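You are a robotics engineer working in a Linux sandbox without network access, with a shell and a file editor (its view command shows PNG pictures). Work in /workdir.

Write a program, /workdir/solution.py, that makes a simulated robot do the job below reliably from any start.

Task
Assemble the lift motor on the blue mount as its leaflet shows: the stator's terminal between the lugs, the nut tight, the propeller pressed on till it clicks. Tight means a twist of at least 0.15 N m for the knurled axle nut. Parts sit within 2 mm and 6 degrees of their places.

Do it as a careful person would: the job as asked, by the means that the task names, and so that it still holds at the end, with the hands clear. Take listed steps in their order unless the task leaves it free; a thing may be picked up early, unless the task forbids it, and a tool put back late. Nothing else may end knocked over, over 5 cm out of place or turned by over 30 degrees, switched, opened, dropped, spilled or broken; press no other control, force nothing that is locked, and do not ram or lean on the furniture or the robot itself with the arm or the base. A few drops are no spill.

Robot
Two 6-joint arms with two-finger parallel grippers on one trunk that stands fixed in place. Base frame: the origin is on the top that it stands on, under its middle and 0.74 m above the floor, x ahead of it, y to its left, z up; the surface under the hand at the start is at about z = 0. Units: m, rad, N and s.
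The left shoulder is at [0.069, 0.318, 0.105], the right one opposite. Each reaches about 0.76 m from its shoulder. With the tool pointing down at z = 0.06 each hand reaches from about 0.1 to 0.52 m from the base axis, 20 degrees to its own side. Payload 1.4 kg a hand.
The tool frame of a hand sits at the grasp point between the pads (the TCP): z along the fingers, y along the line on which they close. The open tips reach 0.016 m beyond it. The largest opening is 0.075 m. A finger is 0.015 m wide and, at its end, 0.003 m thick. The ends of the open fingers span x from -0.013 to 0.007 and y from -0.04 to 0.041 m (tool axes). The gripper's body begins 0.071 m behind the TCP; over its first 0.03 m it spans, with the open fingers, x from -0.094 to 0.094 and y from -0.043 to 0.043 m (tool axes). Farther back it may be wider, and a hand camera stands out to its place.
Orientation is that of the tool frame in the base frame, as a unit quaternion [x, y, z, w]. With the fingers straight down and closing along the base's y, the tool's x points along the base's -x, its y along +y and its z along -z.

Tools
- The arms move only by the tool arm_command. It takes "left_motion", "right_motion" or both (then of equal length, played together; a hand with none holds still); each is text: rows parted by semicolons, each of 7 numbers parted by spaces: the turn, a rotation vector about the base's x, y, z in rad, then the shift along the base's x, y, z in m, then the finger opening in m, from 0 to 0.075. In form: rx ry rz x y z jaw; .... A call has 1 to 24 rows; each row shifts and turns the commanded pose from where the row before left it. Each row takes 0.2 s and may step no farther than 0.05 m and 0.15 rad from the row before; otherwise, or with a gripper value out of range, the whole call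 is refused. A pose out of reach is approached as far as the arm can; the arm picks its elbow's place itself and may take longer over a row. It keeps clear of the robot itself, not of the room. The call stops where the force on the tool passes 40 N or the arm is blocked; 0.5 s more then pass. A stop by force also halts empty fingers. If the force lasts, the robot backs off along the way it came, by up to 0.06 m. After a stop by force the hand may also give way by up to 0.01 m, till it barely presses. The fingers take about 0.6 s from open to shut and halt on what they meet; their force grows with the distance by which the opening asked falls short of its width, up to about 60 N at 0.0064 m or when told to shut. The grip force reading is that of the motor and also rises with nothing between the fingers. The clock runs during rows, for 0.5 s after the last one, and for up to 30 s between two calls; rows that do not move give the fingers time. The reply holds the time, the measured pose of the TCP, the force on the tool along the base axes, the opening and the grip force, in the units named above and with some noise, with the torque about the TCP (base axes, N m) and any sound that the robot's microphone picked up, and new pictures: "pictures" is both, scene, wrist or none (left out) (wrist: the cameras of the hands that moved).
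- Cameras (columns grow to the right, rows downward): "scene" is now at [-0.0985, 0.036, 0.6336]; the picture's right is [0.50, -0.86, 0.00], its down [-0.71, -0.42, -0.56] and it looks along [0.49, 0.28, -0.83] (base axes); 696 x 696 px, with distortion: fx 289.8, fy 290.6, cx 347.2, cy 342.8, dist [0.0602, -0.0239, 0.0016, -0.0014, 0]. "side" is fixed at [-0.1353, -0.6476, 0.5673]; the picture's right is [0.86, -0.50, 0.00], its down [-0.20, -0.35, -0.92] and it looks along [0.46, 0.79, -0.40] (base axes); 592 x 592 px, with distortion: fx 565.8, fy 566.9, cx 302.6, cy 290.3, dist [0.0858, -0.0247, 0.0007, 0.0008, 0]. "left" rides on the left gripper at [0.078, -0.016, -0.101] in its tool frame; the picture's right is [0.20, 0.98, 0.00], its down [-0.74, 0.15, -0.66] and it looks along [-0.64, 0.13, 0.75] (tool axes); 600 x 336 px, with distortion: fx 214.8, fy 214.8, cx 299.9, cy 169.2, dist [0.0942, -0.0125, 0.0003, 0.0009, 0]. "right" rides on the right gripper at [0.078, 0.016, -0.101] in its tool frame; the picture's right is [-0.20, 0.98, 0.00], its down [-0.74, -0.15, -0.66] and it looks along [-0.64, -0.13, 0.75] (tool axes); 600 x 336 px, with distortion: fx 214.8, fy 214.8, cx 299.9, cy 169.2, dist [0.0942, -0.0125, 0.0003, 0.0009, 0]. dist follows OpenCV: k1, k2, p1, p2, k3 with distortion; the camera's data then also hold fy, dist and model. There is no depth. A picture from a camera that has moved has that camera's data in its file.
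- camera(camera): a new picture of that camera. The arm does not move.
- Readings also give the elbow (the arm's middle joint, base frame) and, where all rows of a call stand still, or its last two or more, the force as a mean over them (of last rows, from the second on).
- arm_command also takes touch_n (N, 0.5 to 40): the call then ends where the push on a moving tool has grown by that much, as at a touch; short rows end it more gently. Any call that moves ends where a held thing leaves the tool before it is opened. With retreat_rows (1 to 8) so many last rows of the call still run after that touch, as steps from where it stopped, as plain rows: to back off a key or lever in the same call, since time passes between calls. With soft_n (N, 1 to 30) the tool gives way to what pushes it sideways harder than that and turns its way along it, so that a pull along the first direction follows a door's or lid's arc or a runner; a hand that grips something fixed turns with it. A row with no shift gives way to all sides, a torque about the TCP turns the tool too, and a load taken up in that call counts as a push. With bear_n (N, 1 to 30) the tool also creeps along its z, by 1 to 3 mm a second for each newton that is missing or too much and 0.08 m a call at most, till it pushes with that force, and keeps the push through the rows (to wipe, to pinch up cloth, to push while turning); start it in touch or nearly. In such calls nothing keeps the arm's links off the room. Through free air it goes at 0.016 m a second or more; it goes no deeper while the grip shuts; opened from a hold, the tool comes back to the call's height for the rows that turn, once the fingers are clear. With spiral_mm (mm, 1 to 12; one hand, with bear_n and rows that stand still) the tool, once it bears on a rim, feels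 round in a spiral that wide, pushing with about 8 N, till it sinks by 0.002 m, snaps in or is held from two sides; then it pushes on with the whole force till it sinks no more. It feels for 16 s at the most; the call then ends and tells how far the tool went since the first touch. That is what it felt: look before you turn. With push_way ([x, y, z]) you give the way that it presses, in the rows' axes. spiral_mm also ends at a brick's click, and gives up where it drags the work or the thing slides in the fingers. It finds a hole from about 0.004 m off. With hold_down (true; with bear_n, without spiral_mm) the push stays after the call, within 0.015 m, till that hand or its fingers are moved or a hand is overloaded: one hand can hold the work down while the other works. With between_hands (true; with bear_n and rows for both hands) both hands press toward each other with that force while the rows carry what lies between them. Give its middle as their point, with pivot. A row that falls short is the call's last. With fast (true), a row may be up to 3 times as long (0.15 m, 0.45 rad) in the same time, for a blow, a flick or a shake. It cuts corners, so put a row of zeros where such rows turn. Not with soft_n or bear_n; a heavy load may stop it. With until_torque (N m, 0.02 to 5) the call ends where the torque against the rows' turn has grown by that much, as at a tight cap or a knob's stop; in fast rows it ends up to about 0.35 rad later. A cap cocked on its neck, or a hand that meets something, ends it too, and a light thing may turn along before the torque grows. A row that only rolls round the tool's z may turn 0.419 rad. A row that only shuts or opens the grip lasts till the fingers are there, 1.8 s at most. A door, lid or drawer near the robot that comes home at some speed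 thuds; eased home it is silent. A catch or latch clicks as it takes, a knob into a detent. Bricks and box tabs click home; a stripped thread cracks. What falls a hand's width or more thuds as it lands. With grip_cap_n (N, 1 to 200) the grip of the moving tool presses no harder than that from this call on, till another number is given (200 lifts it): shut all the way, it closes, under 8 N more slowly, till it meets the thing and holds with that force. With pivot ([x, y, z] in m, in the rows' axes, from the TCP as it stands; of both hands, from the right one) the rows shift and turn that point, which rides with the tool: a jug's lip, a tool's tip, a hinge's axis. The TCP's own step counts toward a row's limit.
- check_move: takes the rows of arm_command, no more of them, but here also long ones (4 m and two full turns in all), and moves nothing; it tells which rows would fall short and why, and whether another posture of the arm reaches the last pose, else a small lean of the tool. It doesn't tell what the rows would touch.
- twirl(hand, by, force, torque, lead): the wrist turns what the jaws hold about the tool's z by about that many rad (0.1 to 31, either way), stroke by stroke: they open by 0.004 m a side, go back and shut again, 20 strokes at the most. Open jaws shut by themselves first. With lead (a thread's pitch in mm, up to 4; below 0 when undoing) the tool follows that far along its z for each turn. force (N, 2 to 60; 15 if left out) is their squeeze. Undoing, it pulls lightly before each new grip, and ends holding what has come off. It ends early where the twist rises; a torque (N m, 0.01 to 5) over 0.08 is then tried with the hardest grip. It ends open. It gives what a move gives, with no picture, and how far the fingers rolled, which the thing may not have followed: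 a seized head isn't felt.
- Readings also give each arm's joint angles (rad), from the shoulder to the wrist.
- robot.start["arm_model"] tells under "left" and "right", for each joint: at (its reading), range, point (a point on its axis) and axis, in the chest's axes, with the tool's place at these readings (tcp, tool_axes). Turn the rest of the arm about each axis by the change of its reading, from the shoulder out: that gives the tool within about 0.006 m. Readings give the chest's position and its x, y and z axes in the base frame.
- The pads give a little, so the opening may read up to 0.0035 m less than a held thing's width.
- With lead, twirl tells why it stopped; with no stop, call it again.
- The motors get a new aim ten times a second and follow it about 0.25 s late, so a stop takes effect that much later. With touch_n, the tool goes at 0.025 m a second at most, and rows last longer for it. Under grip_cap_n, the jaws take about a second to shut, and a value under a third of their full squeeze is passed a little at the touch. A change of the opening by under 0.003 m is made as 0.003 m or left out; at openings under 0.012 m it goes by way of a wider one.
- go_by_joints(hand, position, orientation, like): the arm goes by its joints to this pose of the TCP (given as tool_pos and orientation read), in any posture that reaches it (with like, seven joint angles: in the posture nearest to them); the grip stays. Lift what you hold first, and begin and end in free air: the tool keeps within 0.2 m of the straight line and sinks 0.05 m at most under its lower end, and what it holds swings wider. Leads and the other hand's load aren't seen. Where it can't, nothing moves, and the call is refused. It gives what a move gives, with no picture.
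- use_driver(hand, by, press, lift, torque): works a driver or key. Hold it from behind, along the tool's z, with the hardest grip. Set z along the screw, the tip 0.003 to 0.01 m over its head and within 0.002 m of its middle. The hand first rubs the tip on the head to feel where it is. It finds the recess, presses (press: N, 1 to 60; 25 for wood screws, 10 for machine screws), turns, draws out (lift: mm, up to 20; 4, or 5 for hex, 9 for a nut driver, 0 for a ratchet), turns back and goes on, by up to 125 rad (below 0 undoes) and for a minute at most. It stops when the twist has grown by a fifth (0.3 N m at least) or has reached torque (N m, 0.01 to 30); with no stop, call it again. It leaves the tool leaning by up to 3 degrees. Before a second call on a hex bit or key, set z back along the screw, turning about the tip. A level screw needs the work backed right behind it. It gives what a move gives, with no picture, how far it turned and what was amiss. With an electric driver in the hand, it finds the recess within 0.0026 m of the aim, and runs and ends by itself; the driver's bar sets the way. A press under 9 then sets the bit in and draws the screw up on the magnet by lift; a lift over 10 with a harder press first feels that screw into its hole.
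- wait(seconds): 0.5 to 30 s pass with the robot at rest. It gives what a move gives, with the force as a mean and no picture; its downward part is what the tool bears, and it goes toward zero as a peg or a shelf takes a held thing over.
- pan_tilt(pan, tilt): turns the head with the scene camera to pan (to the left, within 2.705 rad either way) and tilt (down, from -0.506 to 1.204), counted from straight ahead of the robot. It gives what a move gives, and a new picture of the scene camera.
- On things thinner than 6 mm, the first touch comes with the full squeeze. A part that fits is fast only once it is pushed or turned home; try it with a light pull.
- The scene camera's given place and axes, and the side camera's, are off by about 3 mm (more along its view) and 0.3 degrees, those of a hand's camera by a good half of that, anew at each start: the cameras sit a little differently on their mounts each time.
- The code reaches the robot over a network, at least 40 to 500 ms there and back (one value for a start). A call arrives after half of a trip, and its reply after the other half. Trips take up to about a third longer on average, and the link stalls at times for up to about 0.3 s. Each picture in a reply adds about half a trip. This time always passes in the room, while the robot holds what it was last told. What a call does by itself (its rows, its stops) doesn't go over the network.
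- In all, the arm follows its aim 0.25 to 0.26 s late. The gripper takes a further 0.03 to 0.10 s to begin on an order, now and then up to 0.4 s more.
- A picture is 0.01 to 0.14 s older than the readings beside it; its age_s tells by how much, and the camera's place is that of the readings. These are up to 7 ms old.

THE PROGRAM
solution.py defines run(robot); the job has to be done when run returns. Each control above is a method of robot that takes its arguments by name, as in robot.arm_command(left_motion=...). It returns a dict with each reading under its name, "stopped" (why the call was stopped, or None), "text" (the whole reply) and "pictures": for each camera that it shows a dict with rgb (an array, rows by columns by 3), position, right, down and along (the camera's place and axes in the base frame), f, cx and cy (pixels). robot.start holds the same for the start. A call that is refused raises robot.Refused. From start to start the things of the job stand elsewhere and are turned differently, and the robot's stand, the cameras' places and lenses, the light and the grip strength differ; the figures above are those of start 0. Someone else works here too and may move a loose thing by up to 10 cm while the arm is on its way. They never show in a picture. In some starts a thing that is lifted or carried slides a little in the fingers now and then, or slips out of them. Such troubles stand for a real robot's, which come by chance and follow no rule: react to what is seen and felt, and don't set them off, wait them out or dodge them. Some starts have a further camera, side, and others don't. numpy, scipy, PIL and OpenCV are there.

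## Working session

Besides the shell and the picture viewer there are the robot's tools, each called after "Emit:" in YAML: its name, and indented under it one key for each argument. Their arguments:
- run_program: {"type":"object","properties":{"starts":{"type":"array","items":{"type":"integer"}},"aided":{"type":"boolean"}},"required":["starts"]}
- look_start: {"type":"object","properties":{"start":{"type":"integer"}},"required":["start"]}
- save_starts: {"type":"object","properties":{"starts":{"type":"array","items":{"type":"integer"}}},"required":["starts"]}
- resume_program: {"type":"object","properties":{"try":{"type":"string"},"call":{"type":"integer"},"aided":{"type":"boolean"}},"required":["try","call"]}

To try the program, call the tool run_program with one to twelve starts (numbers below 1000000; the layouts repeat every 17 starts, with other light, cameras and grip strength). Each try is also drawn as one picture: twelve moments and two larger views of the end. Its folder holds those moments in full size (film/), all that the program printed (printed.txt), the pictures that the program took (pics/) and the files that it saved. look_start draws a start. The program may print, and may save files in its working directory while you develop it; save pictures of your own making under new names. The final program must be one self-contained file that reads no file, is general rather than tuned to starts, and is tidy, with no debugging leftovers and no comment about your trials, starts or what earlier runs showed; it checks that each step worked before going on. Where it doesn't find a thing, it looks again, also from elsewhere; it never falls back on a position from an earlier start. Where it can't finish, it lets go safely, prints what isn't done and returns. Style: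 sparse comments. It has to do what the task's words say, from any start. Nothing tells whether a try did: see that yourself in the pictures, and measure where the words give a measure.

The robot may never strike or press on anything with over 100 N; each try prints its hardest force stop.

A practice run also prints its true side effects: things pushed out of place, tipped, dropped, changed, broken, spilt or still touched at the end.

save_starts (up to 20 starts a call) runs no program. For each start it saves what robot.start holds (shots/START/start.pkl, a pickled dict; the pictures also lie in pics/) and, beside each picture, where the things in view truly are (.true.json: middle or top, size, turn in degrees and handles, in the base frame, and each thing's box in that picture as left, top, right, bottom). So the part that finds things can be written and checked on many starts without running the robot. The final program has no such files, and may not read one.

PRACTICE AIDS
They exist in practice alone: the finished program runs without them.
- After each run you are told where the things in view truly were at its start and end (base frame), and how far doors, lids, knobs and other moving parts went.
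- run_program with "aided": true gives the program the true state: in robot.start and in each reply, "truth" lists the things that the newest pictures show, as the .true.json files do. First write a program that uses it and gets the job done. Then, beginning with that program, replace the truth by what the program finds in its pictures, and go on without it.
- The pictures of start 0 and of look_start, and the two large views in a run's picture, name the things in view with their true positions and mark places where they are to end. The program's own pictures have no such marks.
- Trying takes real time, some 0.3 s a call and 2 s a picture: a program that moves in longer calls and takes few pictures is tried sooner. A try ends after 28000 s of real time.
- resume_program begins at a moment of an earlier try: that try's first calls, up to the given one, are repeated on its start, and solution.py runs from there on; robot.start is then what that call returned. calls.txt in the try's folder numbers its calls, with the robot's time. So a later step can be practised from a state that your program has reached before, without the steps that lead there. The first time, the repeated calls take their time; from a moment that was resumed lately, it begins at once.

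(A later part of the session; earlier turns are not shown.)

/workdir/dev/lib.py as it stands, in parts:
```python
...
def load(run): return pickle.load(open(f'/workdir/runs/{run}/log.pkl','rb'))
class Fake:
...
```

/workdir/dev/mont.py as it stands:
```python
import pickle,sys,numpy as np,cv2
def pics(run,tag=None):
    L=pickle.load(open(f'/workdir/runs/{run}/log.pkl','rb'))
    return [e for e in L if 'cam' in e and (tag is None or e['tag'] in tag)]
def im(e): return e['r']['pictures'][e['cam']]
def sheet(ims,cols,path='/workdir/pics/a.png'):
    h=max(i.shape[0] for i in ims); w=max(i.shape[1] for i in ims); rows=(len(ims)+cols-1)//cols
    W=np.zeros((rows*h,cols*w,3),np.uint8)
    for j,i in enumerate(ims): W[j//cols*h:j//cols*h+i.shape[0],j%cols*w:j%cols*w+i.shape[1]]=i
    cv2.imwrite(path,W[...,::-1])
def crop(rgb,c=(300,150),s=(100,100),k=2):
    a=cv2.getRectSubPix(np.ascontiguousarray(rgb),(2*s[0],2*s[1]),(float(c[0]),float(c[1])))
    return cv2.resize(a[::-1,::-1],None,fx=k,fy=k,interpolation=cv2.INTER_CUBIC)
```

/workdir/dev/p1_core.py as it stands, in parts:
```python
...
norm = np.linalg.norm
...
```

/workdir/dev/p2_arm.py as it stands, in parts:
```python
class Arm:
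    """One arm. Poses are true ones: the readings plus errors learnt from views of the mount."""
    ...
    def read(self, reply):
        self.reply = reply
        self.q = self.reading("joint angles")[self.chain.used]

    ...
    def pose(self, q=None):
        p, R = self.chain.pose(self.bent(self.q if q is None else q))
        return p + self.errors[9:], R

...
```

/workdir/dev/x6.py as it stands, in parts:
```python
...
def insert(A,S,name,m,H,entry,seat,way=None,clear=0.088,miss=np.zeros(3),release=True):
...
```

```bash
cd /workdir; cat > /tmp/k7.py <<'E'
import sys,glob; sys.path.insert(0,'/workdir/dev')
from lib import *
for f in sorted(sum([glob.glob('/workdir/runs/'+p+'*/notes.txt') for p in sys.argv[1:]],[])):
    ls=[l for l in open(f) if 'MISHAP it slipped' in l]
    if not ls: continue
    run=f.split('/')[-2]; L=load(run); arms={s:Arm(Fake(L[0]['r']),s) for s in ('left','right')}
    for l in ls:
        i=int(l.split()[0]); e=L[i]; A=arms[e.get('side') or e.get('cam')]; A.read([x for x in L[:i+1] if 'left_joint angles' in x['r']][-1]['r']); p=A.pose()[0]
        print(run,i,e['tag'],'z%.0f'%(p[2]*1000),'from mount %.0f'%(norm((p-e['mount'][0])[:2])*1000))
E
python /tmp/k7.py 019 021 023 025 026 027 031 032; for s in 111 103 104 106; do echo == $s; grep -E "DROP|FELL|MISHAP|lies|overturn|grip 0.00|==|new" runs/032_start$s/notes.txt | cut -c1-140 | awk '{k=$2" "$3; print}' | head -48; done
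```

```text
019_start29 177 bell:travel<place z113 from mount 107
021_start22 87 bearing:rise<travel<place z98 from mount 154
021_start22 161 bell:rise<travel<place z55 from mount 136
021_start22 208 nut:rise<travel<place z105 from mount 243
021_start32 183 bell:rise<travel<place z103 from mount 294
026_start53 220 nut:turn_over<stand_up<find<<module><_run_code<_run_module_as_main z49 from mount 171
026_start54 60 propeller:turn_over<stand_up<find<<module><_run_code<_run_module_as_main z71 from mount 296
027_start58 101 bearing:rise<travel<place z70 from mount 176
027_start60 126 stator:rise<travel<place z58 from mount 220
027_start62 226 nut:rise<travel<place z104 from mount 228
031_start87 127 stator:rise<travel<place z110 from mount 198
032_start103 252 bell:rise<travel<place z114 from mount 142
032_start106 930 bell:turn_over<stand_up<find<<module><_run_code z58 from mount 316
== 111
10 == bearing 0
32 DROP [5.7 3.3 4.7]
34 FELL T(183 126 z18-25 t0 y98.0)
34 MISHAP dropped
34 == bearing 1
46 new 0.000 [380.0 162.0 22.0]
52 lies 0.781 [384.9 160.6 2.0] 180.000 0.000 T(387 160 z0-7 t180 y24.0)
86 == spacer 0
110 DROP [0.4 -3.2 13.3]
112 FELL T(242 244 z27-46 t91 y-170.0)
112 MISHAP dropped
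112 == spacer 1
124 new 0.000 [256.0 256.0 22.0]
130 lies 0.640 [241.1 244.1 32.0] 90.000 92.552 T(242 244 z27-46 t91 y-170.0)
131 overturn left 36.849 [241.3 240.7 37.0] -1.210 -0.770 [155.6 550.5 15.1] -1.320 0.660
138 grip 0.000
138 MISHAP the fingers didn't close on it
138 == spacer 2
151 new 0.000 [256.0 256.0 22.0]
157 lies 0.663 [241.3 246.4 32.0] 90.000 100.000 T(242 244 z27-46 t91 y-170.0)
158 overturn left 33.100 [241.9 243.0 37.0] -1.090 -0.770 [174.0 552.0 15.1] -1.620 0.660
165 grip 0.000
165 MISHAP the fingers didn't close on it
165 == spacer 3
178 new 0.000 [256.0 256.0 22.0]
184 lies 0.616 [240.6 244.9 32.0] 90.000 100.000 T(242 244 z27-46 t91 y-170.0)
189 new 0.000 [334.0 456.0 22.0]
195 lies 0.035 [347.0 418.0 32.0] 0.000 0.000 T(242 244 z27-46 t91 y-170.0)
198 new 0.000 [132.0 336.0 22.0]
210 new 0.000 [186.0 28.0 24.0]
217 lies 0.667 [180.7 48.0 14.0] 116.115 -8.277 T(242 244 z27-46 t91 y-170.0)
218 overturn left 12.115 [177.3 48.5 19.0] 0.990 0.440 [301.5 461.6 16.9] 1.290 -0.440
225 grip 0.000
225 MISHAP the fingers didn't close on it
225 == spacer 4
238 new 0.000 [256.0 256.0 22.0]
244 lies 0.649 [241.3 246.4 32.0] 90.000 100.000 T(242 244 z27-46 t91 y-170.0)
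245 overturn left 34.699 [241.9 243.0 37.0] -1.090 -0.770 [308.2 536.3 15.1] -1.310 0.660
252 grip 0.000
252 MISHAP the fingers didn't close on it
252 == spacer 5
265 new 0.000 [256.0 256.0 22.0]
271 lies 0.635 [241.1 244.9 32.0] 90.000 100.000 T(242 244 z27-46 t91 y-170.0)
272 overturn left 34.747 [241.7 241.5 37.0] -1.080 -0.770 [248.3 462.5 15.1] -1.320 0.660
279 grip 0.000
279 MISHAP the fingers didn't close on it
279 == spacer 6
292 new 0.000 [256.0 256.0 22.0]
== 103
19 == bearing 0
43 DROP [3.3 6.6 11.8]
45 FELL T(344 127 z0-7 t180 y6.0)
45 MISHAP dropped
45 == bearing 1
57 new 0.000 [338.0 134.0 22.0]
63 lies 0.838 [340.1 135.1 0.0] 180.000 0.000 T(344 127 z0-7 t180 y6.0)
97 == spacer 0
121 DROP [3.8 5.0 9.6]
123 FELL T(457 116 z0-10 t0 y-46.0)
123 MISHAP dropped
123 == spacer 1
135 new 0.000 [454.0 124.0 22.0]
141 lies 0.693 [454.7 120.7 4.0] 165.387 -5.518 T(457 116 z0-10 t0 y-46.0)
171 == bearing 0
173 new 0.000 [234.0 -76.0 24.0]
179 lies 0.803 [231.3 -76.7 18.0] 0.000 0.000 T(236 -83 z18-25 t0 y69.0)
202 DROP [2.3 -1.4 13.8]
204 FELL T(367 50 z52-59 t0 y46.0)
204 MISHAP dropped
204 == bearing 1
207 == stator 0
232 DROP [4.5 1.3 34.3]
234 FELL T(359 50 z30-52 t0 y-90.0)
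234 MISHAP dropped
234 == stator 1
238 == bell 0
252 MISHAP it slipped out of the fingers
252 == bell 1
256 new 0.000 [464.0 -46.0 22.0]
262 lies 0.824 [434.4 -57.9 12.0] 0.000 0.000 T(439 -65 z0-28 t0 y-130.0)
268 lies 0.822 [435.1 -59.1 12.0] 0.000 0.000 T(439 -65 z0-28 t0 y-130.0)
290 DROP [4.3 -2.6 15.1]
292 FELL T(371 47 z38-95 t22 y-81.0)
292 MISHAP dropped
292 == bell 2
304 new 0.000 [430.0 62.0 22.0]
310 lies 0.439 [392.0 32.6 32.0] 82.636 165.020 T(371 47 z38-95 t22 y-81.0)
310 new 0.000 [368.0 90.0 22.0]
316 lies 0.708 [368.0 52.0 56.0] 163.345 153.435 T(371 47 z38-95 t22 y-81.0)
322 lies 0.723 [374.3 52.6 56.0] 172.552 90.000 T(371 47 z38-95 t22 y-81.0)
323 overturn left 10.478 [370.9 56.6 59.1] -0.200 0.880 [204.1 85.8 34.4] -1.290 -0.660
346 lies 0.755 [187.4 55.6 10.0] 171.297 50.377 T(187 44 z0-28 t180 y96.0)
352 lies 0.786 [186.1 54.4 12.0] 180.000 0.000 T(187 44 z0-28 t180 y96.0)
353 overturn left 15.023 [184.8 59.1 15.6] -0.200 0.770 [413.5 358.8 34.4] 1.590 -0.660
378 lies 0.730 [410.0 354.3 26.0] 90.000 -80.000 T(414 352 z-7-65 t90 y-168.0)
379 overturn left 9.802 [410.9 349.4 29.6] 1.610 0.770 [212.7 128.9 23.9] -1.590 -0.440
404 lies 0.836 [222.7 134.9 10.0] 0.000 0.000 T(224 125 z0-28 t0 y-125.0)
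== 104
10 == bearing 0
32 DROP [-1.5 -3.0 1.6]
34 FELL T(206 205 z18-25 t0 y62.0)
34 MISHAP dropped
34 == bearing 1
46 new 0.000 [298.0 388.0 22.0]
52 lies 0.336 [268.9 408.9 28.0] 90.000 72.552 T(206 205 z18-25 t0 y62.0)
52 new 0.000 [328.0 412.0 22.0]
58 lies 0.368 [325.9 409.1 32.0] 108.862 -128.571 T(206 205 z18-25 t0 y62.0)
58 new 0.000 [310.1 302.3 84.6]
64 lies 0.237 [293.1 320.2 28.0] 104.897 140.000 T(206 205 z18-25 t0 y62.0)
64 new 0.000 [202.0 210.0 24.0]
70 lies 0.834 [202.0 214.0 18.0] 0.000 0.000 T(206 205 z18-25 t0 y62.0)
96 == spacer 0
126 DROP [1.0 3.4 -1.0]
128 FELL T(257 392 z0-10 t0 y-113.0)
128 MISHAP dropped
128 == spacer 1
140 new 0.000 [250.0 394.0 22.0]
146 lies 0.776 [252.7 396.7 4.0] 0.000 0.000 T(257 392 z0-10 t0 y-113.0)
186 new 0.000 [400.0 274.0 22.0]
192 lies 0.774 [409.4 275.3 6.0] 90.000 152.552 T(413 270 z-3-16 t90 y66.0)
193 overturn left 12.935 [406.4 276.9 11.0] -0.410 0.440 [170.7 569.0 16.9] 1.290 -0.440
217 lies 0.784 [166.7 565.0 8.0] 0.000 0.000 T(167 563 z0-10 t180 y-149.0)
250 == bearing 0
252 new 0.000 [298.0 388.0 22.0]
258 lies 0.309 [271.0 402.0 28.0] 75.146 87.620 T(317 300 z35-42 t0 y150.0)
258 new 0.000 [330.0 412.0 22.0]
264 lies 0.383 [332.4 406.9 28.0] 108.136 -146.468 T(317 300 z35-42 t0 y150.0)
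283 new 0.000 [206.0 -58.0 24.0]
291 lies 0.440 [204.6 -54.7 18.0] 30.784 -70.288 T(144 67 z-3-24 t90 y42.0)
291 MISHAP it isn't in sight
291 == bearing 1
295 new 0.000 [298.0 388.0 22.0]
301 lies 0.421 [286.1 408.7 12.0] 117.892 -108.777 T(317 300 z35-42 t0 y150.0)
301 new 0.000 [330.0 412.0 22.0]
307 lies 0.354 [328.0 412.6 26.0] 108.862 -128.571 T(317 300 z35-42 t0 y150.0)
326 new 0.000 [206.0 -58.0 24.0]
334 lies 0.438 [203.9 -52.6 22.0] 142.233 111.598 T(144 67 z-3-24 t90 y42.0)
334 MISHAP it isn't in sight
334 == bearing 2
338 new 0.000 [298.0 388.0 22.0]
344 lies 0.317 [276.9 407.0 14.0] 75.146 87.620 T(317 300 z35-42 t0 y150.0)
344 new 0.000 [330.0 412.0 22.0]
350 lies 0.427 [350.7 386.7 12.0] 101.661 -104.832 T(317 300 z35-42 t0 y150.0)
369 new 0.000 [206.0 -58.0 24.0]
377 lies 0.425 [199.9 -55.4 24.0] 30.283 -24.591 T(144 67 z-3-24 t90 y42.0)
377 MISHAP it isn't in sight
== 106
19 == bearing 0
39 DROP [-3.4 -0.2 -0.7]
41 FELL T(318 -53 z-4-26 t90 y-78.0)
41 MISHAP dropped
41 == bearing 1
53 new 0.000 [310.0 -52.0 22.0]
59 lies 0.520 [312.7 -54.7 8.0] 82.573 12.509 T(318 -53 z-4-26 t90 y-78.0)
60 overturn right 10.723 [313.0 -54.6 14.1] -0.550 -0.220 [233.7 1.2 15.1] -1.310 0.660
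84 lies 0.856 [244.4 4.3 2.0] 180.000 0.000 T(247 2 z0-7 t180 y-94.0)
114 == spacer 0
140 DROP [-0.6 5.5 6.0]
142 FELL T(305 240 z0-10 t0 y169.0)
142 MISHAP dropped
142 == spacer 1
154 new 0.000 [468.0 38.0 22.0]
160 lies 0.100 [484.9 18.6 4.0] 23.303 -139.608 T(305 240 z0-10 t0 y169.0)
160 new 0.000 [368.0 256.0 22.0]
166 lies 0.139 [368.9 262.1 0.0] 25.783 180.000 T(305 240 z0-10 t0 y169.0)
166 new 0.000 [364.6 54.7 92.6]
172 lies 0.337 [364.6 48.7 38.0] 42.428 136.094 T(305 240 z0-10 t0 y169.0)
172 new 0.000 [292.0 232.0 24.0]
178 lies 0.763 [301.6 241.3 0.0] 0.000 0.000 T(305 240 z0-10 t0 y169.0)
213 == bearing 0
215 new 0.000 [378.0 48.0 22.0]
221 lies 0.462 [364.7 50.0 38.0] 0.000 0.000 T(367 50 z35-42 t180 y-111.0)
227 new 0.000 [464.0 42.0 22.0]
233 lies 0.443 [482.7 24.6 6.0] 123.711 -152.945 T(367 50 z35-42 t180 y-111.0)
233 new 0.000 [256.0 -102.0 24.0]
240 lies 0.838 [252.0 -106.0 14.0] 180.000 0.000 T(259 -103 z18-25 t0 y95.0)
259 DROP [0.6 -4.8 5.6]
261 FELL T(367 50 z35-42 t180 y-111.0)
261 MISHAP dropped
261 == bearing 1
273 new 0.000 [344.0 -22.0 22.0]
279 lies 0.832 [346.3 -25.3 0.0] 10.534 45.000 T(352 -22 z0-7 t180 y73.0)
284 MISHAP it isn't where it was
284 == bearing 2
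288 new 0.000 [286.0 -26.0 22.0]
294 lies 0.826 [287.4 -31.3 0.0] 7.448 0.000 T(293 -28 z0-7 t180 y69.0)
332 == stator 0
366 DROP [-3.3 -2.7 35.2]
368 FELL T(359 50 z30-52 t0 y-90.0)
368 MISHAP dropped
368 == stator 1
372 == bell 0
401 DROP [-2.3 4.8 20.5]
403 FELL T(366 55 z37-95 t24 y42.0)
403 MISHAP dropped
```

```bash
cd /workdir; wc -l dev/p*.py; cat dev/mk.sh dev/final.sh
```

```text
  178 dev/p1_core.py
  223 dev/p2_arm.py
  150 dev/p3_vis.py
   29 dev/p4_cal.py
  171 dev/p5_part.py
  103 dev/p6_spot.py
  133 dev/p6b_fall.py
  169 dev/p7_plan.py
  729 dev/p8_job.py
   13 dev/plot.py
 1898 total
#!/bin/sh
cd /workdir/dev; cat p[0-9]*.py dbg.py "$@" > ../solution.py; python -m py_compile ../solution.py; rm -rf ../__pycache__
#!/bin/sh
cd /workdir/dev; cat p[0-9]*.py | grep -vE '^\s*note\(|# debug$|view\.debug' > ../solution.py; python -m py_compile ../solution.py; rm -rf ../__pycache__; awk 'length>120{print FILENAME": "FNR" long"}' ../solution.py; wc -l ../solution.py
```

```bash
cd /workdir/dev; cat p8_job.py
```

```text
class Job:
    PARKED = {"left": 0.95, "right": -0.35}

    def __init__(self, robot):
        self.robot = robot
        self.arms = self.left, self.right = Arm(robot, "left"), Arm(robot, "right")
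        reach = np.min([norm(BENCH - arm.base[:2], axis=-1) for arm in self.arms], 0)
        self.allowed = (reach > 0.08) & (reach < 0.56) & (BENCH[..., 0] > 0.03)
        self.arm, self.mount = self.left, None
        self.done, self.things, self.pegs = [], {}, []
        self.bench, self.before, self.fallen = np.full((*BENCH.shape[:2], 3), np.nan, np.float32), {}, set()
        self.held = self.taken = self.heading = self.last_seen = None
        self.clicked = self.felt = False
        self.tries, self.random = 0, np.random.default_rng(0)

    @property
    def step(self):
        return STEPS[len(self.done)]

    @property
    def stack_top(self):
        return max([Mount.TIP] + [step.top for step in self.done])

    @property
    def unsure(self):
        """Whether only a touch can tell how deep the held part sits in the fingers."""
        return self.step.shape is NUT and not self.felt

    # Moving

    def check_hold(self):
        if self.held and self.arm.gap < 2 * self.step.shape.radius - 0.007:
            self.last_seen, self.held = self.held.moved(*self.arm.pose()), None
            self.fallen.add(self.step.shape)
            raise Mishap("it slipped out of the fingers")

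    def move(self, arm, p, R, **options):
        smooth = arm.move(p, R, **options)
        self.check_hold()
        if norm(arm.pose()[0] - p) > (0.03 if smooth else 0.012) and options.get("rest", 1):
            raise Mishap(f"something held up the {arm.side} arm")

    def foot(self):
        """The middle of the held part's underside, in tool axes."""
        return self.held.top - self.held.axis * self.step.shape.height

    def cruising_height(self, arm):
        if self.held and arm is self.arm:
            return self.stack_top + 0.016 + max(self.foot()[2], 0.014)
        return self.stack_top + 0.045

    def rise(self, arm):
        p, R = arm.pose()
        if p[2] < self.cruising_height(arm) - 0.007:
            self.move(arm, np.r_[p[:2], self.cruising_height(arm)], R, step=0.015)

    def travel(self, arm, p, R):
        """Up, across and down."""
        height = self.cruising_height(arm)
        if norm((arm.pose()[0] - p)[:2]) > 0.02:
            self.rise(arm)
            if p[2] < height - 0.007:
                self.move(arm, np.r_[p[:2], height], R)
        self.move(arm, p, R, rest=2)

    def park(self, arm, angle=None):
        angle = self.PARKED[arm.side] if angle is None else angle
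        if arm is self.left:
            # A wall stands to the left of the work.
            room = max(self.robot.start["left_tool_pos"][1], self.mount.centre[1] + 0.42 if self.mount else 0)
            angle = min(angle, np.arcsin(np.clip((room - arm.base[1]) / 0.27, 0, 1)))
        p = arm.base + flat(angle) * 0.27 + UP * 0.15
        if norm(arm.pose()[0] - p) > 0.03:
            self.travel(arm, p, attitude(angle, 0.08))

    def use(self, arm):
        self.park(self.right if arm is self.left else self.left)
        self.arm = arm
        if not arm.sightings:
            self.calibrate(arm)

    def planner(self, arm, target):
        obstacles = self.pegs + spot_neighbours(self.bench)
        for shape in {step.shape for step in STEPS[len(self.done) + 1:]}:
            for place in self.things.get(shape, []):
                obstacles += footprint(shape, place)
        obstacles = [one for one in obstacles if norm(one[:2] - target.top[:2]) > 0.015]
        return Planner(arm, self.mount, self.done, obstacles, lambda: 0.4 * self.tries * self.random.random())

    # Looking

    def hide_stack(self, view):
        ring = flat(np.linspace(0, 6, 16))
        for step in self.done:
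            rim = self.mount.centre + ring * (step.shape.radius + 0.002)
            view.hide(np.r_[rim + UP * step.seat, rim + UP * step.top])
        return view

    def scene(self):
        view = View(self.robot.camera(camera="scene")["pictures"]["scene"])
        cube = np.array([(x, y, z) for x in (-1, 1) for y in (-1, 1) for z in (-1, 1)]) * 0.028
        for arm in self.arms:
            p, R, _, joints = arm.chain.links(arm.q)
            view.hide(p + hand_points(arm.gap) @ R.T)
            for one, other in zip(joints, joints[1:]):
                view.hide(np.r_[one + cube, other + cube])
        self.bench = bench_colours(self.hide_stack(view), self.bench)
        for step in STEPS[len(self.done) + 1:]:
            places = [place for score, place in spot(view, step.shape, self.allowed) if score > step.score]
            if places:
                self.things[step.shape] = places
        return view

    def overviews(self):
        """Pictures of the bench, each with less in the way or from somewhere else."""
        yield self.scene()
        for arm in self.arms:
            self.park(arm)
        yield self.scene()
        self.park(self.left, -0.6)
        yield self.scene()
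        self.park(self.left)
        for pan in (-0.2, 0.45):
            self.robot.pan_tilt(pan=pan, tilt=1.0)
            yield self.scene()
        for arm, angles in ((self.left, (0.9, 0.1, -0.7)), (self.right, (0.9, 0.2))):
            for angle in angles:
                self.park(self.right if arm is self.left else self.left)
                self.park(arm, angle)
                yield self.hide_stack(arm.look())

    def find_mount(self):
        best = 0.55
        for count, view in enumerate(self.overviews()):
            score, mount = spot_mount(view, self.allowed)
            note("mount", score, mount and mount.centre, mount and mount.yaw)
            if score > best:
                best, self.mount = score, mount
            if best > 0.78 or self.mount and count > 1:
                offsets = BENCH - self.mount.centre[:2]
                self.allowed &= (norm(offsets, axis=-1) < 0.42) & (offsets[..., 0] < 0.19)
                return
        raise Trouble("the blue mount isn't in sight")

    def calibrate(self, arm):
        """Learn the arm's errors from views of the mount."""
        outward, views = arm.outward(self.mount.centre), []
        arm.jaw = OPEN
        for roll, pitch in ((0, 0.05), (1.2, 0.1), (-1.2, 0.1), (0, 0.3), (0.6, 0.15), (-0.6, 0.15)):
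            p = self.mount.centre + flat(outward + roll) * 0.015 + UP * (self.stack_top + 0.052)
            self.travel(arm, p, attitude(outward + roll, pitch))
            views.append(arm.look())
            if len(views) < 4:
                continue
            seat_camera(arm, views)
            arm.sightings, arm.errors = [], np.zeros(12)
            for view in views:
                doubt = (0.005, 0.02) if arm.sightings else (0.015, 0.08)
                if self.mount.track(arm.mask(view), *doubt):
                    arm.learn(view, self.mount.tip, view.weight)
            note("cal", arm.side, [v.support for v in views], arm.errors, arm.lens_shift)
            if len(arm.sightings) >= 4:
                return
        if len(arm.sightings) < 2:
            arm.sightings = []
            raise Mishap(f"the {arm.side} hand's camera doesn't make out the mount")

    def sight(self):
        """A hand view whose pose is measured against the mount."""
        view = self.arm.look()
        if not (self.mount.track(view, 0.004, 0.015) or self.mount.track(self.arm.mask(view), 0.01, 0.05)):
            raise Mishap("the mount isn't in sight")
        return view

    def by_reach(self, point):
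        able = [arm for arm in self.arms if norm(self.mount.centre - arm.base) < 0.49]
        if not able:
            raise Trouble("the mount is out of reach")
        return sorted(able, key=lambda arm: norm(point - arm.base))

    def hover(self, guess, rolls):
        """A hand view of a place from a safe height, or None if it is out of reach."""
        arm = self.by_reach(guess.top)[0]
        pose = self.planner(arm, guess).vantage(guess.top, self.stack_top + 0.045, rolls)
        if pose is None:
            return None
        self.use(arm)
        arm.jaw = OPEN
        self.travel(arm, *pose)
        return self.hide_stack(arm.look())

    def rolled(self, view):
        """Two more views of the same place, with the wrist rolled either way."""
        for roll in (0.8, -0.8):
            q = np.r_[view.q[:5], np.clip(view.q[5] + roll, -1.9, 1.9)]
            self.arm.follow(np.linspace(self.arm.q, q, 13)[1:], rest=2)
            yield self.hide_stack(self.arm.look())

    def inspect(self, guess):
        """Look for the part round a place. After a fall it can lie at any height, so the guess itself comes first."""
        step = self.step
        for rolls in (ROLLS[::2], np.array([1.0, 1.4]), np.array([-1.0, -1.4])):
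            view = self.hover(guess, rolls)
            if view is None:
                continue
            near = self.allowed & (norm(BENCH - guess.top[:2], axis=-1) < 0.16)
            places = [(1, guess)] * (step.shape in self.fallen) + spot(view, step.shape, near)[:3]
            for score, place in places:
                found, share = step.shape.locate(view, place, 0.006, 12)
                note("inspect", score, share, found.top, found.way, true(step.shape, found))
                if score > step.score - 0.1 and share > step.share * 0.8:
                    break
            else:
                # A glint can spoil one view of it.
                if places and places[0][0] > step.score - 0.12:
                    continue
                return None
            if step.shape is NUT:
                return self.triangulate(view, found)
            if step.shape is not STATOR or found.way is not None:
                return found
            guess = found
        return None

    def triangulate(self, view, found):
        """The nut's outline hardly tells its distance: cross several lines of sight."""
        lines = [(view.t, found.top)]
        for other in self.rolled(view):
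            seen, share = NUT.locate(other, found, 0.003, 14)
            if share > self.step.share * 0.8:
                lines.append((other.t, seen.top))
        if len(lines) < 2:
            return None
        across = [np.eye(3) - np.outer(top - eye, top - eye) / norm(top - eye) ** 2 for eye, top in lines]
        top = np.linalg.solve(sum(across), sum(part @ eye for part, (eye, _) in zip(across, lines)))
        note("tri", len(lines), top)
        return Place(top) if norm(top - found.top) < 0.022 else None

    def changes(self):
        return novelty(self.before[self.step.shape], self.bench, self.step.shape) * self.allowed

    def guesses(self):
        """Where the part may be: the likely places of each overview, and the doubtful ones last."""
        step, doubtful, last = self.step, [], self.last_seen
        if step.shape in self.fallen:
            for arm in self.arms:
                self.park(arm)
        elif last:
            yield last
        for view in self.overviews():
            if step.shape in self.fallen:
                yield from spot_changes(self.changes(), last.top if last else self.mount.centre)
                yield from [last] if last else []
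            for score, place in spot(view, step.shape, self.allowed):
                if score > step.score:
                    yield place
                elif score > step.score - 0.14:
                    doubtful.append((score, place))
        yield from [place for _, place in sorted(doubtful, key=lambda pair: -pair[0])[:8]]

    def find(self):
        tried = []
        for guess in self.guesses():
            if all(norm((guess.top - top)[:2]) > 0.02 for top in tried):
                tried.append(guess.top)
                if self.step.shape in self.fallen:
                    guess = self.stand_up(guess)
                found = guess and self.inspect(guess)
                if found:
                    return found
        raise Mishap("it isn't in sight")

    def over_axle(self, place):
        return norm((place.top - self.mount.centre)[:2]) < 0.006

    def on_axle(self, view, guess):
        """The part as it sits on the axle, or None."""
        shape, best = self.step.shape, (None, self.step.share * 0.6)
        if self.step.top < Mount.TIP:
            rim = self.mount.centre + flat(np.linspace(0, 6, 12)) * 0.0045
            view.hide(np.r_[rim + UP * self.step.top, rim + UP * Mount.TIP])
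        for rise in (0, 0.008, 0.018):
            top = self.mount.centre + UP * (guess.top[2] + rise)
            found, share = shape.fit(view, Place(top, UP, guess.way), [0.0003, 0.0003, 0.005], 0.01, 4)
            note("axle", share, found.top - self.mount.centre, found.way, true(shape, found))
            if share > best[1] + 0.1 * bool(best[0]) and norm((found.top - top)[:2]) < 0.002:
                best = (found, share)
        return best[0]

    def measure(self, guess, reach):
        """The part under the open hand, and the TCP as the same picture has it."""
        step, shape, arm = self.step, self.step.shape, self.arm
        if self.over_axle(guess):
            view = self.sight()
            found = self.on_axle(view, guess)
            if found is None:
                raise Mishap("it isn't on the axle")
            return found, arm.tool(view)[0]
        view = arm.look()
        found, share = shape.locate(view, guess, 0.0003 if shape is NUT else 0.008, reach)
        note("measure", share, found.top, found.axis[:2], found.way, true(shape, found))
        if share < step.share:
            raise Mishap("it isn't where it was")
        return found, arm.pose(view.q)[0]

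    def regard(self, view):
        """Bring the held part's place in the fingers up to date."""
        self.check_hold()
        shape, (p, R) = self.step.shape, self.arm.tool(view)
        guess, fits = self.held.moved(p, R), []
        spreads = ([0.002, 0.001, 0.0001 if self.felt else 0.0007], [0.005, 0.002, 0.005])
        if shape.plain:
            spreads = ([0.001, 0.0002 if shape is SPACER else 0.001, 0.0001], [0.001, 0.0005, 0.005])
        for spread, tilt, reach in zip(spreads, (0.01 if shape.plain else 0.02, 0.15), (3, 14)):
            fits.append(shape.fit(view, guess, R @ np.diag(spread) ** 2 @ R.T, tilt, reach))
        slid = fits[1][1] > fits[0][1] + 0.2 and norm(fits[1][0].top - fits[0][0].top) > 0.0015
        note(" held", fits[0][1], fits[0][0].within(p, R).top, fits[0][0].within(p, R).axis[:2], fits[1][1], fits[1][0].within(p, R).top, "SLID" * int(slid))
        found, share = fits[int(slid)]
        if share > 0.15:
            self.held = found.within(p, R)
            self.felt &= not slid
        if shape is BEARING:
            self.arm.middle = self.held.top[1]

    # Handling

    def settle(self, found, R, lift, slack, reach=8):
        """Set the open fingers `lift` above their hold on the part. Returns its place, the TCP and the miss."""
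        step, arm, miss = self.step, self.arm, UP
< truncated lines 332-411 >
... is None else rot(UP * self.misturn(R @ self.held.way)) @ R

    def misturn(self, way):
        return wrap(self.mount.yaw + np.pi - bearing_of(way), np.pi if self.step.shape is PROPELLER else 2 * np.pi)

    def gauge(self):
        """The held part's foot from the mount's middle, and how far the arm's own figure for it is off."""
        view = self.sight()
        self.regard(view)
        p, R = self.arm.tool(view)
        foot = p + R @ self.foot()
        note(" foot", view.support, foot - self.mount.centre, (R @ self.held.axis)[:2], true(self.step.shape, Place(foot)))
        return foot - self.mount.centre, foot - self.foot_point()

    def foot_point(self):
        p, R = self.arm.pose()
        return p + R @ self.foot()

    def carry(self, foot, **options):
        R = self.upright()
        self.move(self.arm, self.mount.centre + foot - R @ self.foot(), R, rest=2, **options)

    def aim(self, height, slack, aside=0.0):
        """Bring the held part over the axle, allowing for the arc on which the shoulder will lower it."""
        arm, fine = self.arm, slack < 0.001
        for count in range(9):
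            foot, error = self.gauge()
            miss = UP * height + flat(arm.outward(self.mount.centre) + np.pi / 2) * aside - foot
            miss[2] *= not -0.0055 < miss[2] < 0.0045
            arc = arm.levers(self.foot_point())[:, 1]
            miss += fine * (arc / arc[2] - UP) * (foot[2] + miss[2] - self.step.entry)
            askew = norm(rotvec(self.upright() @ arm.pose()[1].T) * [1, 1, 1.7 * (self.held.way is not None)])
            if fine and askew > 0.06 and count < 3 or norm(miss[:2]) > 0.006 or abs(miss[2]) > 0.01:
                self.carry(foot + miss - error, step=0.01)
            elif norm(miss) > slack * (1 + count / 10):
                arm.nudge(self.foot_point(), miss)
            else:
                return error
        raise Mishap("it doesn't come to rest over the axle")

    def sink(self, level, depth):
        """Lower the held part by the shoulder alone, till it is `depth` below `level` or stands on something."""
        arm = self.arm
        start, height = arm.q, self.foot_point()[2]
        for count, target in enumerate(level - np.arange(0.003, depth + 0.012, 0.004)):
            goal = arm.q.copy()
            goal[1] = start[1] + (target - height) / arm.levers(self.foot_point())[2, 1]
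            arm.follow(np.linspace(arm.q, goal, 3 if count else 3 + int((height - target) / 0.005))[1:], free=False)
            note(" enter", self.foot_point() - self.mount.centre - UP * level, arm.reading("ft_force") / 1000)
            if not level - depth < self.foot_point()[2] < target + 0.009:
                return

    def enter(self, error):
        """Lower the part onto its guide. Tells whether that took it."""
        step, arm, start = self.step, self.arm, self.arm.q
        enough = 0.012 if self.unsure else min(0.011 if step.shape.plain else 0.006, 0.7 * (step.entry - step.release))
        self.sink(step.entry - error[2], enough)
        depth = step.entry - self.gauge()[0][2]
        if depth > enough * 0.7 and not self.unsure:
            return True
        if step.entry == Mount.TIP or self.tries:
            # It stands on the axle's end, which tells how far from the camera it really is.
            ray = self.held.top - arm.lens_t - arm.lens_shift
            self.held.top += ray * (depth - 0.0007) / (arm.pose()[1] @ ray)[2]
            self.felt = True
        arm.follow([start], rest=2, free=False)
        return False

    def place(self):
        step, arm = self.step, self.arm
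        R, clear, arm.heard = self.upright(), self.stack_top + 0.016, ""
        self.travel(arm, self.mount.centre + UP * clear - R @ self.foot(), R)
        error = self.gauge()[1]
        for count in range(5):
            if self.unsure:
                self.enter(self.aim(step.entry + 0.013, 0.0015, aside=0.0055))
            elif not count and step.entry < self.stack_top:
                error = self.aim(clear, 0.003)
            if not count:
                self.carry(UP * (step.entry + 0.0075) - error, step=0.008)
            error = self.aim(step.entry + 0.007, 0.0007)
            if not self.unsure and self.enter(error):
                break
        else:
            self.felt = False
            raise Mishap("it doesn't go onto the axle")
        for extra in (0, 0.005, 0.01):
            if self.foot_point()[2] + error[2] < step.release + 0.002:
                break
            self.carry(UP * (step.release - extra) - error, step=0.006, free=False)
            note(" lower", self.foot_point() + error - self.mount.centre, arm.reading("ft_force") / 1000)
        if step.shape is PROPELLER:
            self.click()
        self.let_go()

    def click(self):
        arm = self.arm
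        for force in (14, 20, 26, 32):
            arm.press(self.foot_point(), force)
            note(" press", self.foot_point() - self.mount.centre, arm.reading("ft_force") / 1000, arm.heard)
            self.check_hold()
            self.clicked = "snap" in arm.heard or "click" in arm.heard
            if self.clicked:
                return
        arm.relax()
        raise Mishap("it doesn't click")

    def release(self):
        arm, opening = self.arm, 2 * self.step.shape.radius + 0.014
        arm.relax()
        arm.grip(opening)
        if arm.gap < opening - 0.005:
            # The fingers press on something round them: ease off, or it would hold the hand.
            arm.grip(arm.gap - 0.003)

    def let_go(self):
        self.last_seen, self.held = self.held.moved(*self.arm.pose()), None
        self.release()
        p, R = self.arm.pose()
        self.move(self.arm, np.r_[p[:2], max(self.stack_top, self.last_seen.top[2]) + 0.04], R, step=0.012)

    def put_back(self):
        """Set the held part down where it was taken, or beside its peg."""
        taken, self.heading = self.taken
        foot = taken.top - UP * self.step.shape.height
        if self.step.shape in (BEARING, SPACER):
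            foot += flat(bearing_of(self.mount.centre - foot)) * 0.025
        R = attitude(self.heading, 0)
        R = tilted(R @ self.held.axis).T @ R
        self.travel(self.arm, foot + UP * 0.008 - R @ self.foot(), R)
        self.sink(foot[2], 0.02)
        self.let_go()

    def turn_over(self, middle, axis, way):
        """Take a part that has tipped over, turn it toward upright and set it down. Returns roughly where."""
        step, arm = self.step, self.arm
        self.scene()
        plan = self.planner(arm, Place(middle)).overturn(step, middle, axis, way, free_room(self.bench))
        if plan is None:
            raise Mishap("it lies out of reach")
        (p, R), (spot, turned) = plan
        arm.jaw = step.opening - 0.011 * (step.shape is PROPELLER)
        self.travel(arm, p - R[:, 2] * 0.015 + UP * 0.022, R)
        # The arm's errors are different when the hand leans far.
        view = arm.look()
        score, seen, _ = match_pose([view], step.shape, middle, [axis], 0.018)
        if score > 0.7 * step.likeness:
            ray = (middle - view.t) / norm(middle - view.t)
            p = p + np.cross(ray, np.cross(seen - middle, ray))
        note("again", score, p - plan[0][0])
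        arm.move(p, R, step=0.008, rest=2, free=False)
        note("reach", arm.pose()[0] - p, (arm.look(), true(step.shape, Place(middle)))[1], middle)
        arm.relax()
        arm.grip(0)
        note("grip", arm.gap)
        if arm.gap < 1.4 * step.shape.radius:
            raise Mishap("the fingers didn't close on it")
        self.move(arm, p + UP * 0.025, R, step=0.008, rest=0)
        height = self.cruising_height(arm) + max(step.shape.radius - 0.015, 0)
        self.move(arm, np.r_[p[:2], height], attitude(heading_of(R), 0.1))
        self.move(arm, np.r_[spot[:2], height], attitude(heading_of(turned), 0))
        self.move(arm, spot + UP * 0.035, turned)
        self.last_seen = Place(spot)
        note("carried", arm.gap, (arm.look(), true(step.shape, Place(spot)))[1])
        if arm.gap < step.shape.radius:
            raise Mishap("it slipped out of the fingers")
        arm.move(spot - UP * 0.007, turned, step=0.006, rest=2, free=False)
        note("down", arm.pose()[0] - spot, arm.reading("ft_force") / 1000)
        self.release()
        self.move(arm, spot + UP * 0.045, turned, step=0.012)
        return self.last_seen

    def stand_up(self, guess):
        """Look at a part that may have tipped over, and turn it till it stands. Returns where, or None."""
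        shape = self.step.shape
        new = self.changes()[norm(BENCH - guess.top[:2], axis=-1) < 0.02].max(initial=0) > 0.03
        note("new", self.changes()[norm(BENCH - guess.top[:2], axis=-1) < 0.02].max(initial=0) / 1000, guess.top)
        for _ in range(7):
            view = self.hover(guess, ROLLS[3:-3:2])
            if view is None:
                return None
            views, on_mount = [view, *self.rolled(view)], norm((guess.top - self.mount.centre)[:2]) < 0.06
            poses = [how_it_lies(views, shape, np.r_[guess.top[:2], z]) for z in (0.016, 0.04)[:1 + on_mount]]
            score, middle, axis, way = max(poses, key=lambda pose: pose[0])
            note("lies", score, middle, np.degrees(np.arccos(np.clip(axis[2], -1, 1))), np.degrees(bearing_of(axis)), true(shape, Place(middle)))
            if score < self.step.likeness:
                return None
            if shape in REVERSIBLE and axis[2] < 0:
                axis = -axis
            moved, guess = norm((middle - guess.top)[:2]), Place(middle + UP * shape.height / 2, UP, way)
            if moved < 0.024:
                if axis[2] > 0.96:
                    return guess
                if not new:
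                    # What was there before the fall is something else.
                    return None
                guess = self.turn_over(middle, axis, way)
        raise Mishap("it doesn't stay upright")

    def tighten(self, nut):
        """Screw the nut down stroke by stroke, until it has stood the twist twice in a row."""
        step, arm, swing, stops = self.step, self.left, 1.1, 0
        self.use(arm)
        R = attitude(arm.outward(nut.top) + swing, 0)
        nut = self.straddle(nut, R)[0]
        for _ in range(32):
            low = nut.top[2] < step.top + 0.003
            arm.grip(0)
            if not self.grips():
                raise Mishap("the fingers didn't close on it")
            p, turned = arm.pose()
            arm.move(p - UP * 0.0005, rot(-2 * swing * UP) @ turned, twist=0.04 if low else 0.13, free=False,
                     until_torque=0.22)
            stops = stops + 1 if low and "torque" in str(arm.reply["stopped"]) else 0
            note("stroke", nut.top - self.mount.centre, arm.q[5], arm.reading("moment")[2], arm.reading("ft_force") / 1000, stops)
            self.release()
            if stops > 1:
                return self.rise(arm)
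            self.move(arm, p, R, rest=2)
            nut = self.settle(nut, R, 0, 0.003)[0]
        raise Mishap("it doesn't come tight")

    def examine(self):
        """The part on the axle, or None if it isn't there."""
        step, seen = self.step, self.last_seen
        if not seen or norm((seen.top - self.mount.centre)[:2]) > 0.012:
            return None
        arm, sighted = self.arm, False
        above = self.mount.centre + UP * max(self.cruising_height(arm), step.top + 0.04)
        for count, roll in enumerate((0, 0, 0.8, -0.8)):
            if count or norm((arm.pose()[0] - above)[:2]) > 0.02:
                heading = arm.outward(above) + roll
                self.travel(arm, above - flat(arm.outward(above)) * 0.01 * count, attitude(heading, 0.1))
            with suppress(Mishap):
                found, sighted = self.on_axle(self.sight(), Place(UP * step.top, UP, seen.way)), True
                if found:
                    return found
        if not sighted:
            raise Mishap("the mount isn't in sight")
        return None

    def fit(self):
        """Work on the present step, from wherever it was left, until the part is seen in its place."""
        step = self.step
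        if self.held and self.tries % 3 == 2:
            self.put_back()
        for _ in range(3):
            if not self.held:
                found = self.examine()
                if found and step.shape is NUT and found.top[2] < step.release + NUT.height + 0.002:
                    return self.tighten(found)
                if found and (self.clicked if step.shape is PROPELLER else found.top[2] < step.top + 0.003):
                    if found.way is None or abs(self.misturn(found.way)) < 0.08:
                        return
                self.take(found or self.find())
                if self.clicked:
                    self.carry(self.foot_point() - self.mount.centre, free=False)
                    self.let_go()
                    continue
                self.lift()
            self.place()
        raise Mishap("it doesn't sit in its place")

    def recover(self):
        self.arm.relax()
        with suppress(Mishap):
            self.check_hold()
        if not self.held and self.arm.gap < self.step.opening - 0.004:
            self.arm.grip(self.step.opening)
        self.rise(self.arm)

    def assemble(self):
        self.find_mount()
        for arm in self.by_reach(self.mount.centre):
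            with suppress(Mishap):
                self.use(arm)
        for step in STEPS:
            self.last_seen = None
            self.before.setdefault(step.shape, self.bench)
            for self.tries in range(10):
                try:
                    note("==", step.shape.name, self.tries)
                    if self.tries > 1:
                        self.fallen.add(step.shape)
                    if self.tries:
                        self.recover()
                    self.fit()
                    break
                except Mishap as mishap:
                    note("MISHAP", mishap)
                    reason = mishap
            else:
                raise Trouble(f"{step.shape.name}: {reason}")
            self.done.append(step)

    def withdraw(self):
        """Leave the hands empty and clear of the work."""
        with suppress(Mishap, self.robot.Refused):
            if self.held:
                self.put_back()
        for arm in self.arms:
            with suppress(Mishap, self.robot.Refused):
                if self.held and arm is self.arm:
                    self.let_go()
                self.park(arm)


def run(robot):
    robot = Spy(robot)  # debug
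    job = Job(robot)
    JOB[:] = [job]  # debug
    try:
        job.assemble()
        print("The lift motor is assembled.")
    except (Trouble, Mishap, robot.Refused) as trouble:
        print(f"Not done: {', '.join(step.shape.name for step in STEPS[len(job.done):])} ({trouble}).")
    finally:  # debug
        dump(robot)  # debug
    job.withdraw()
```

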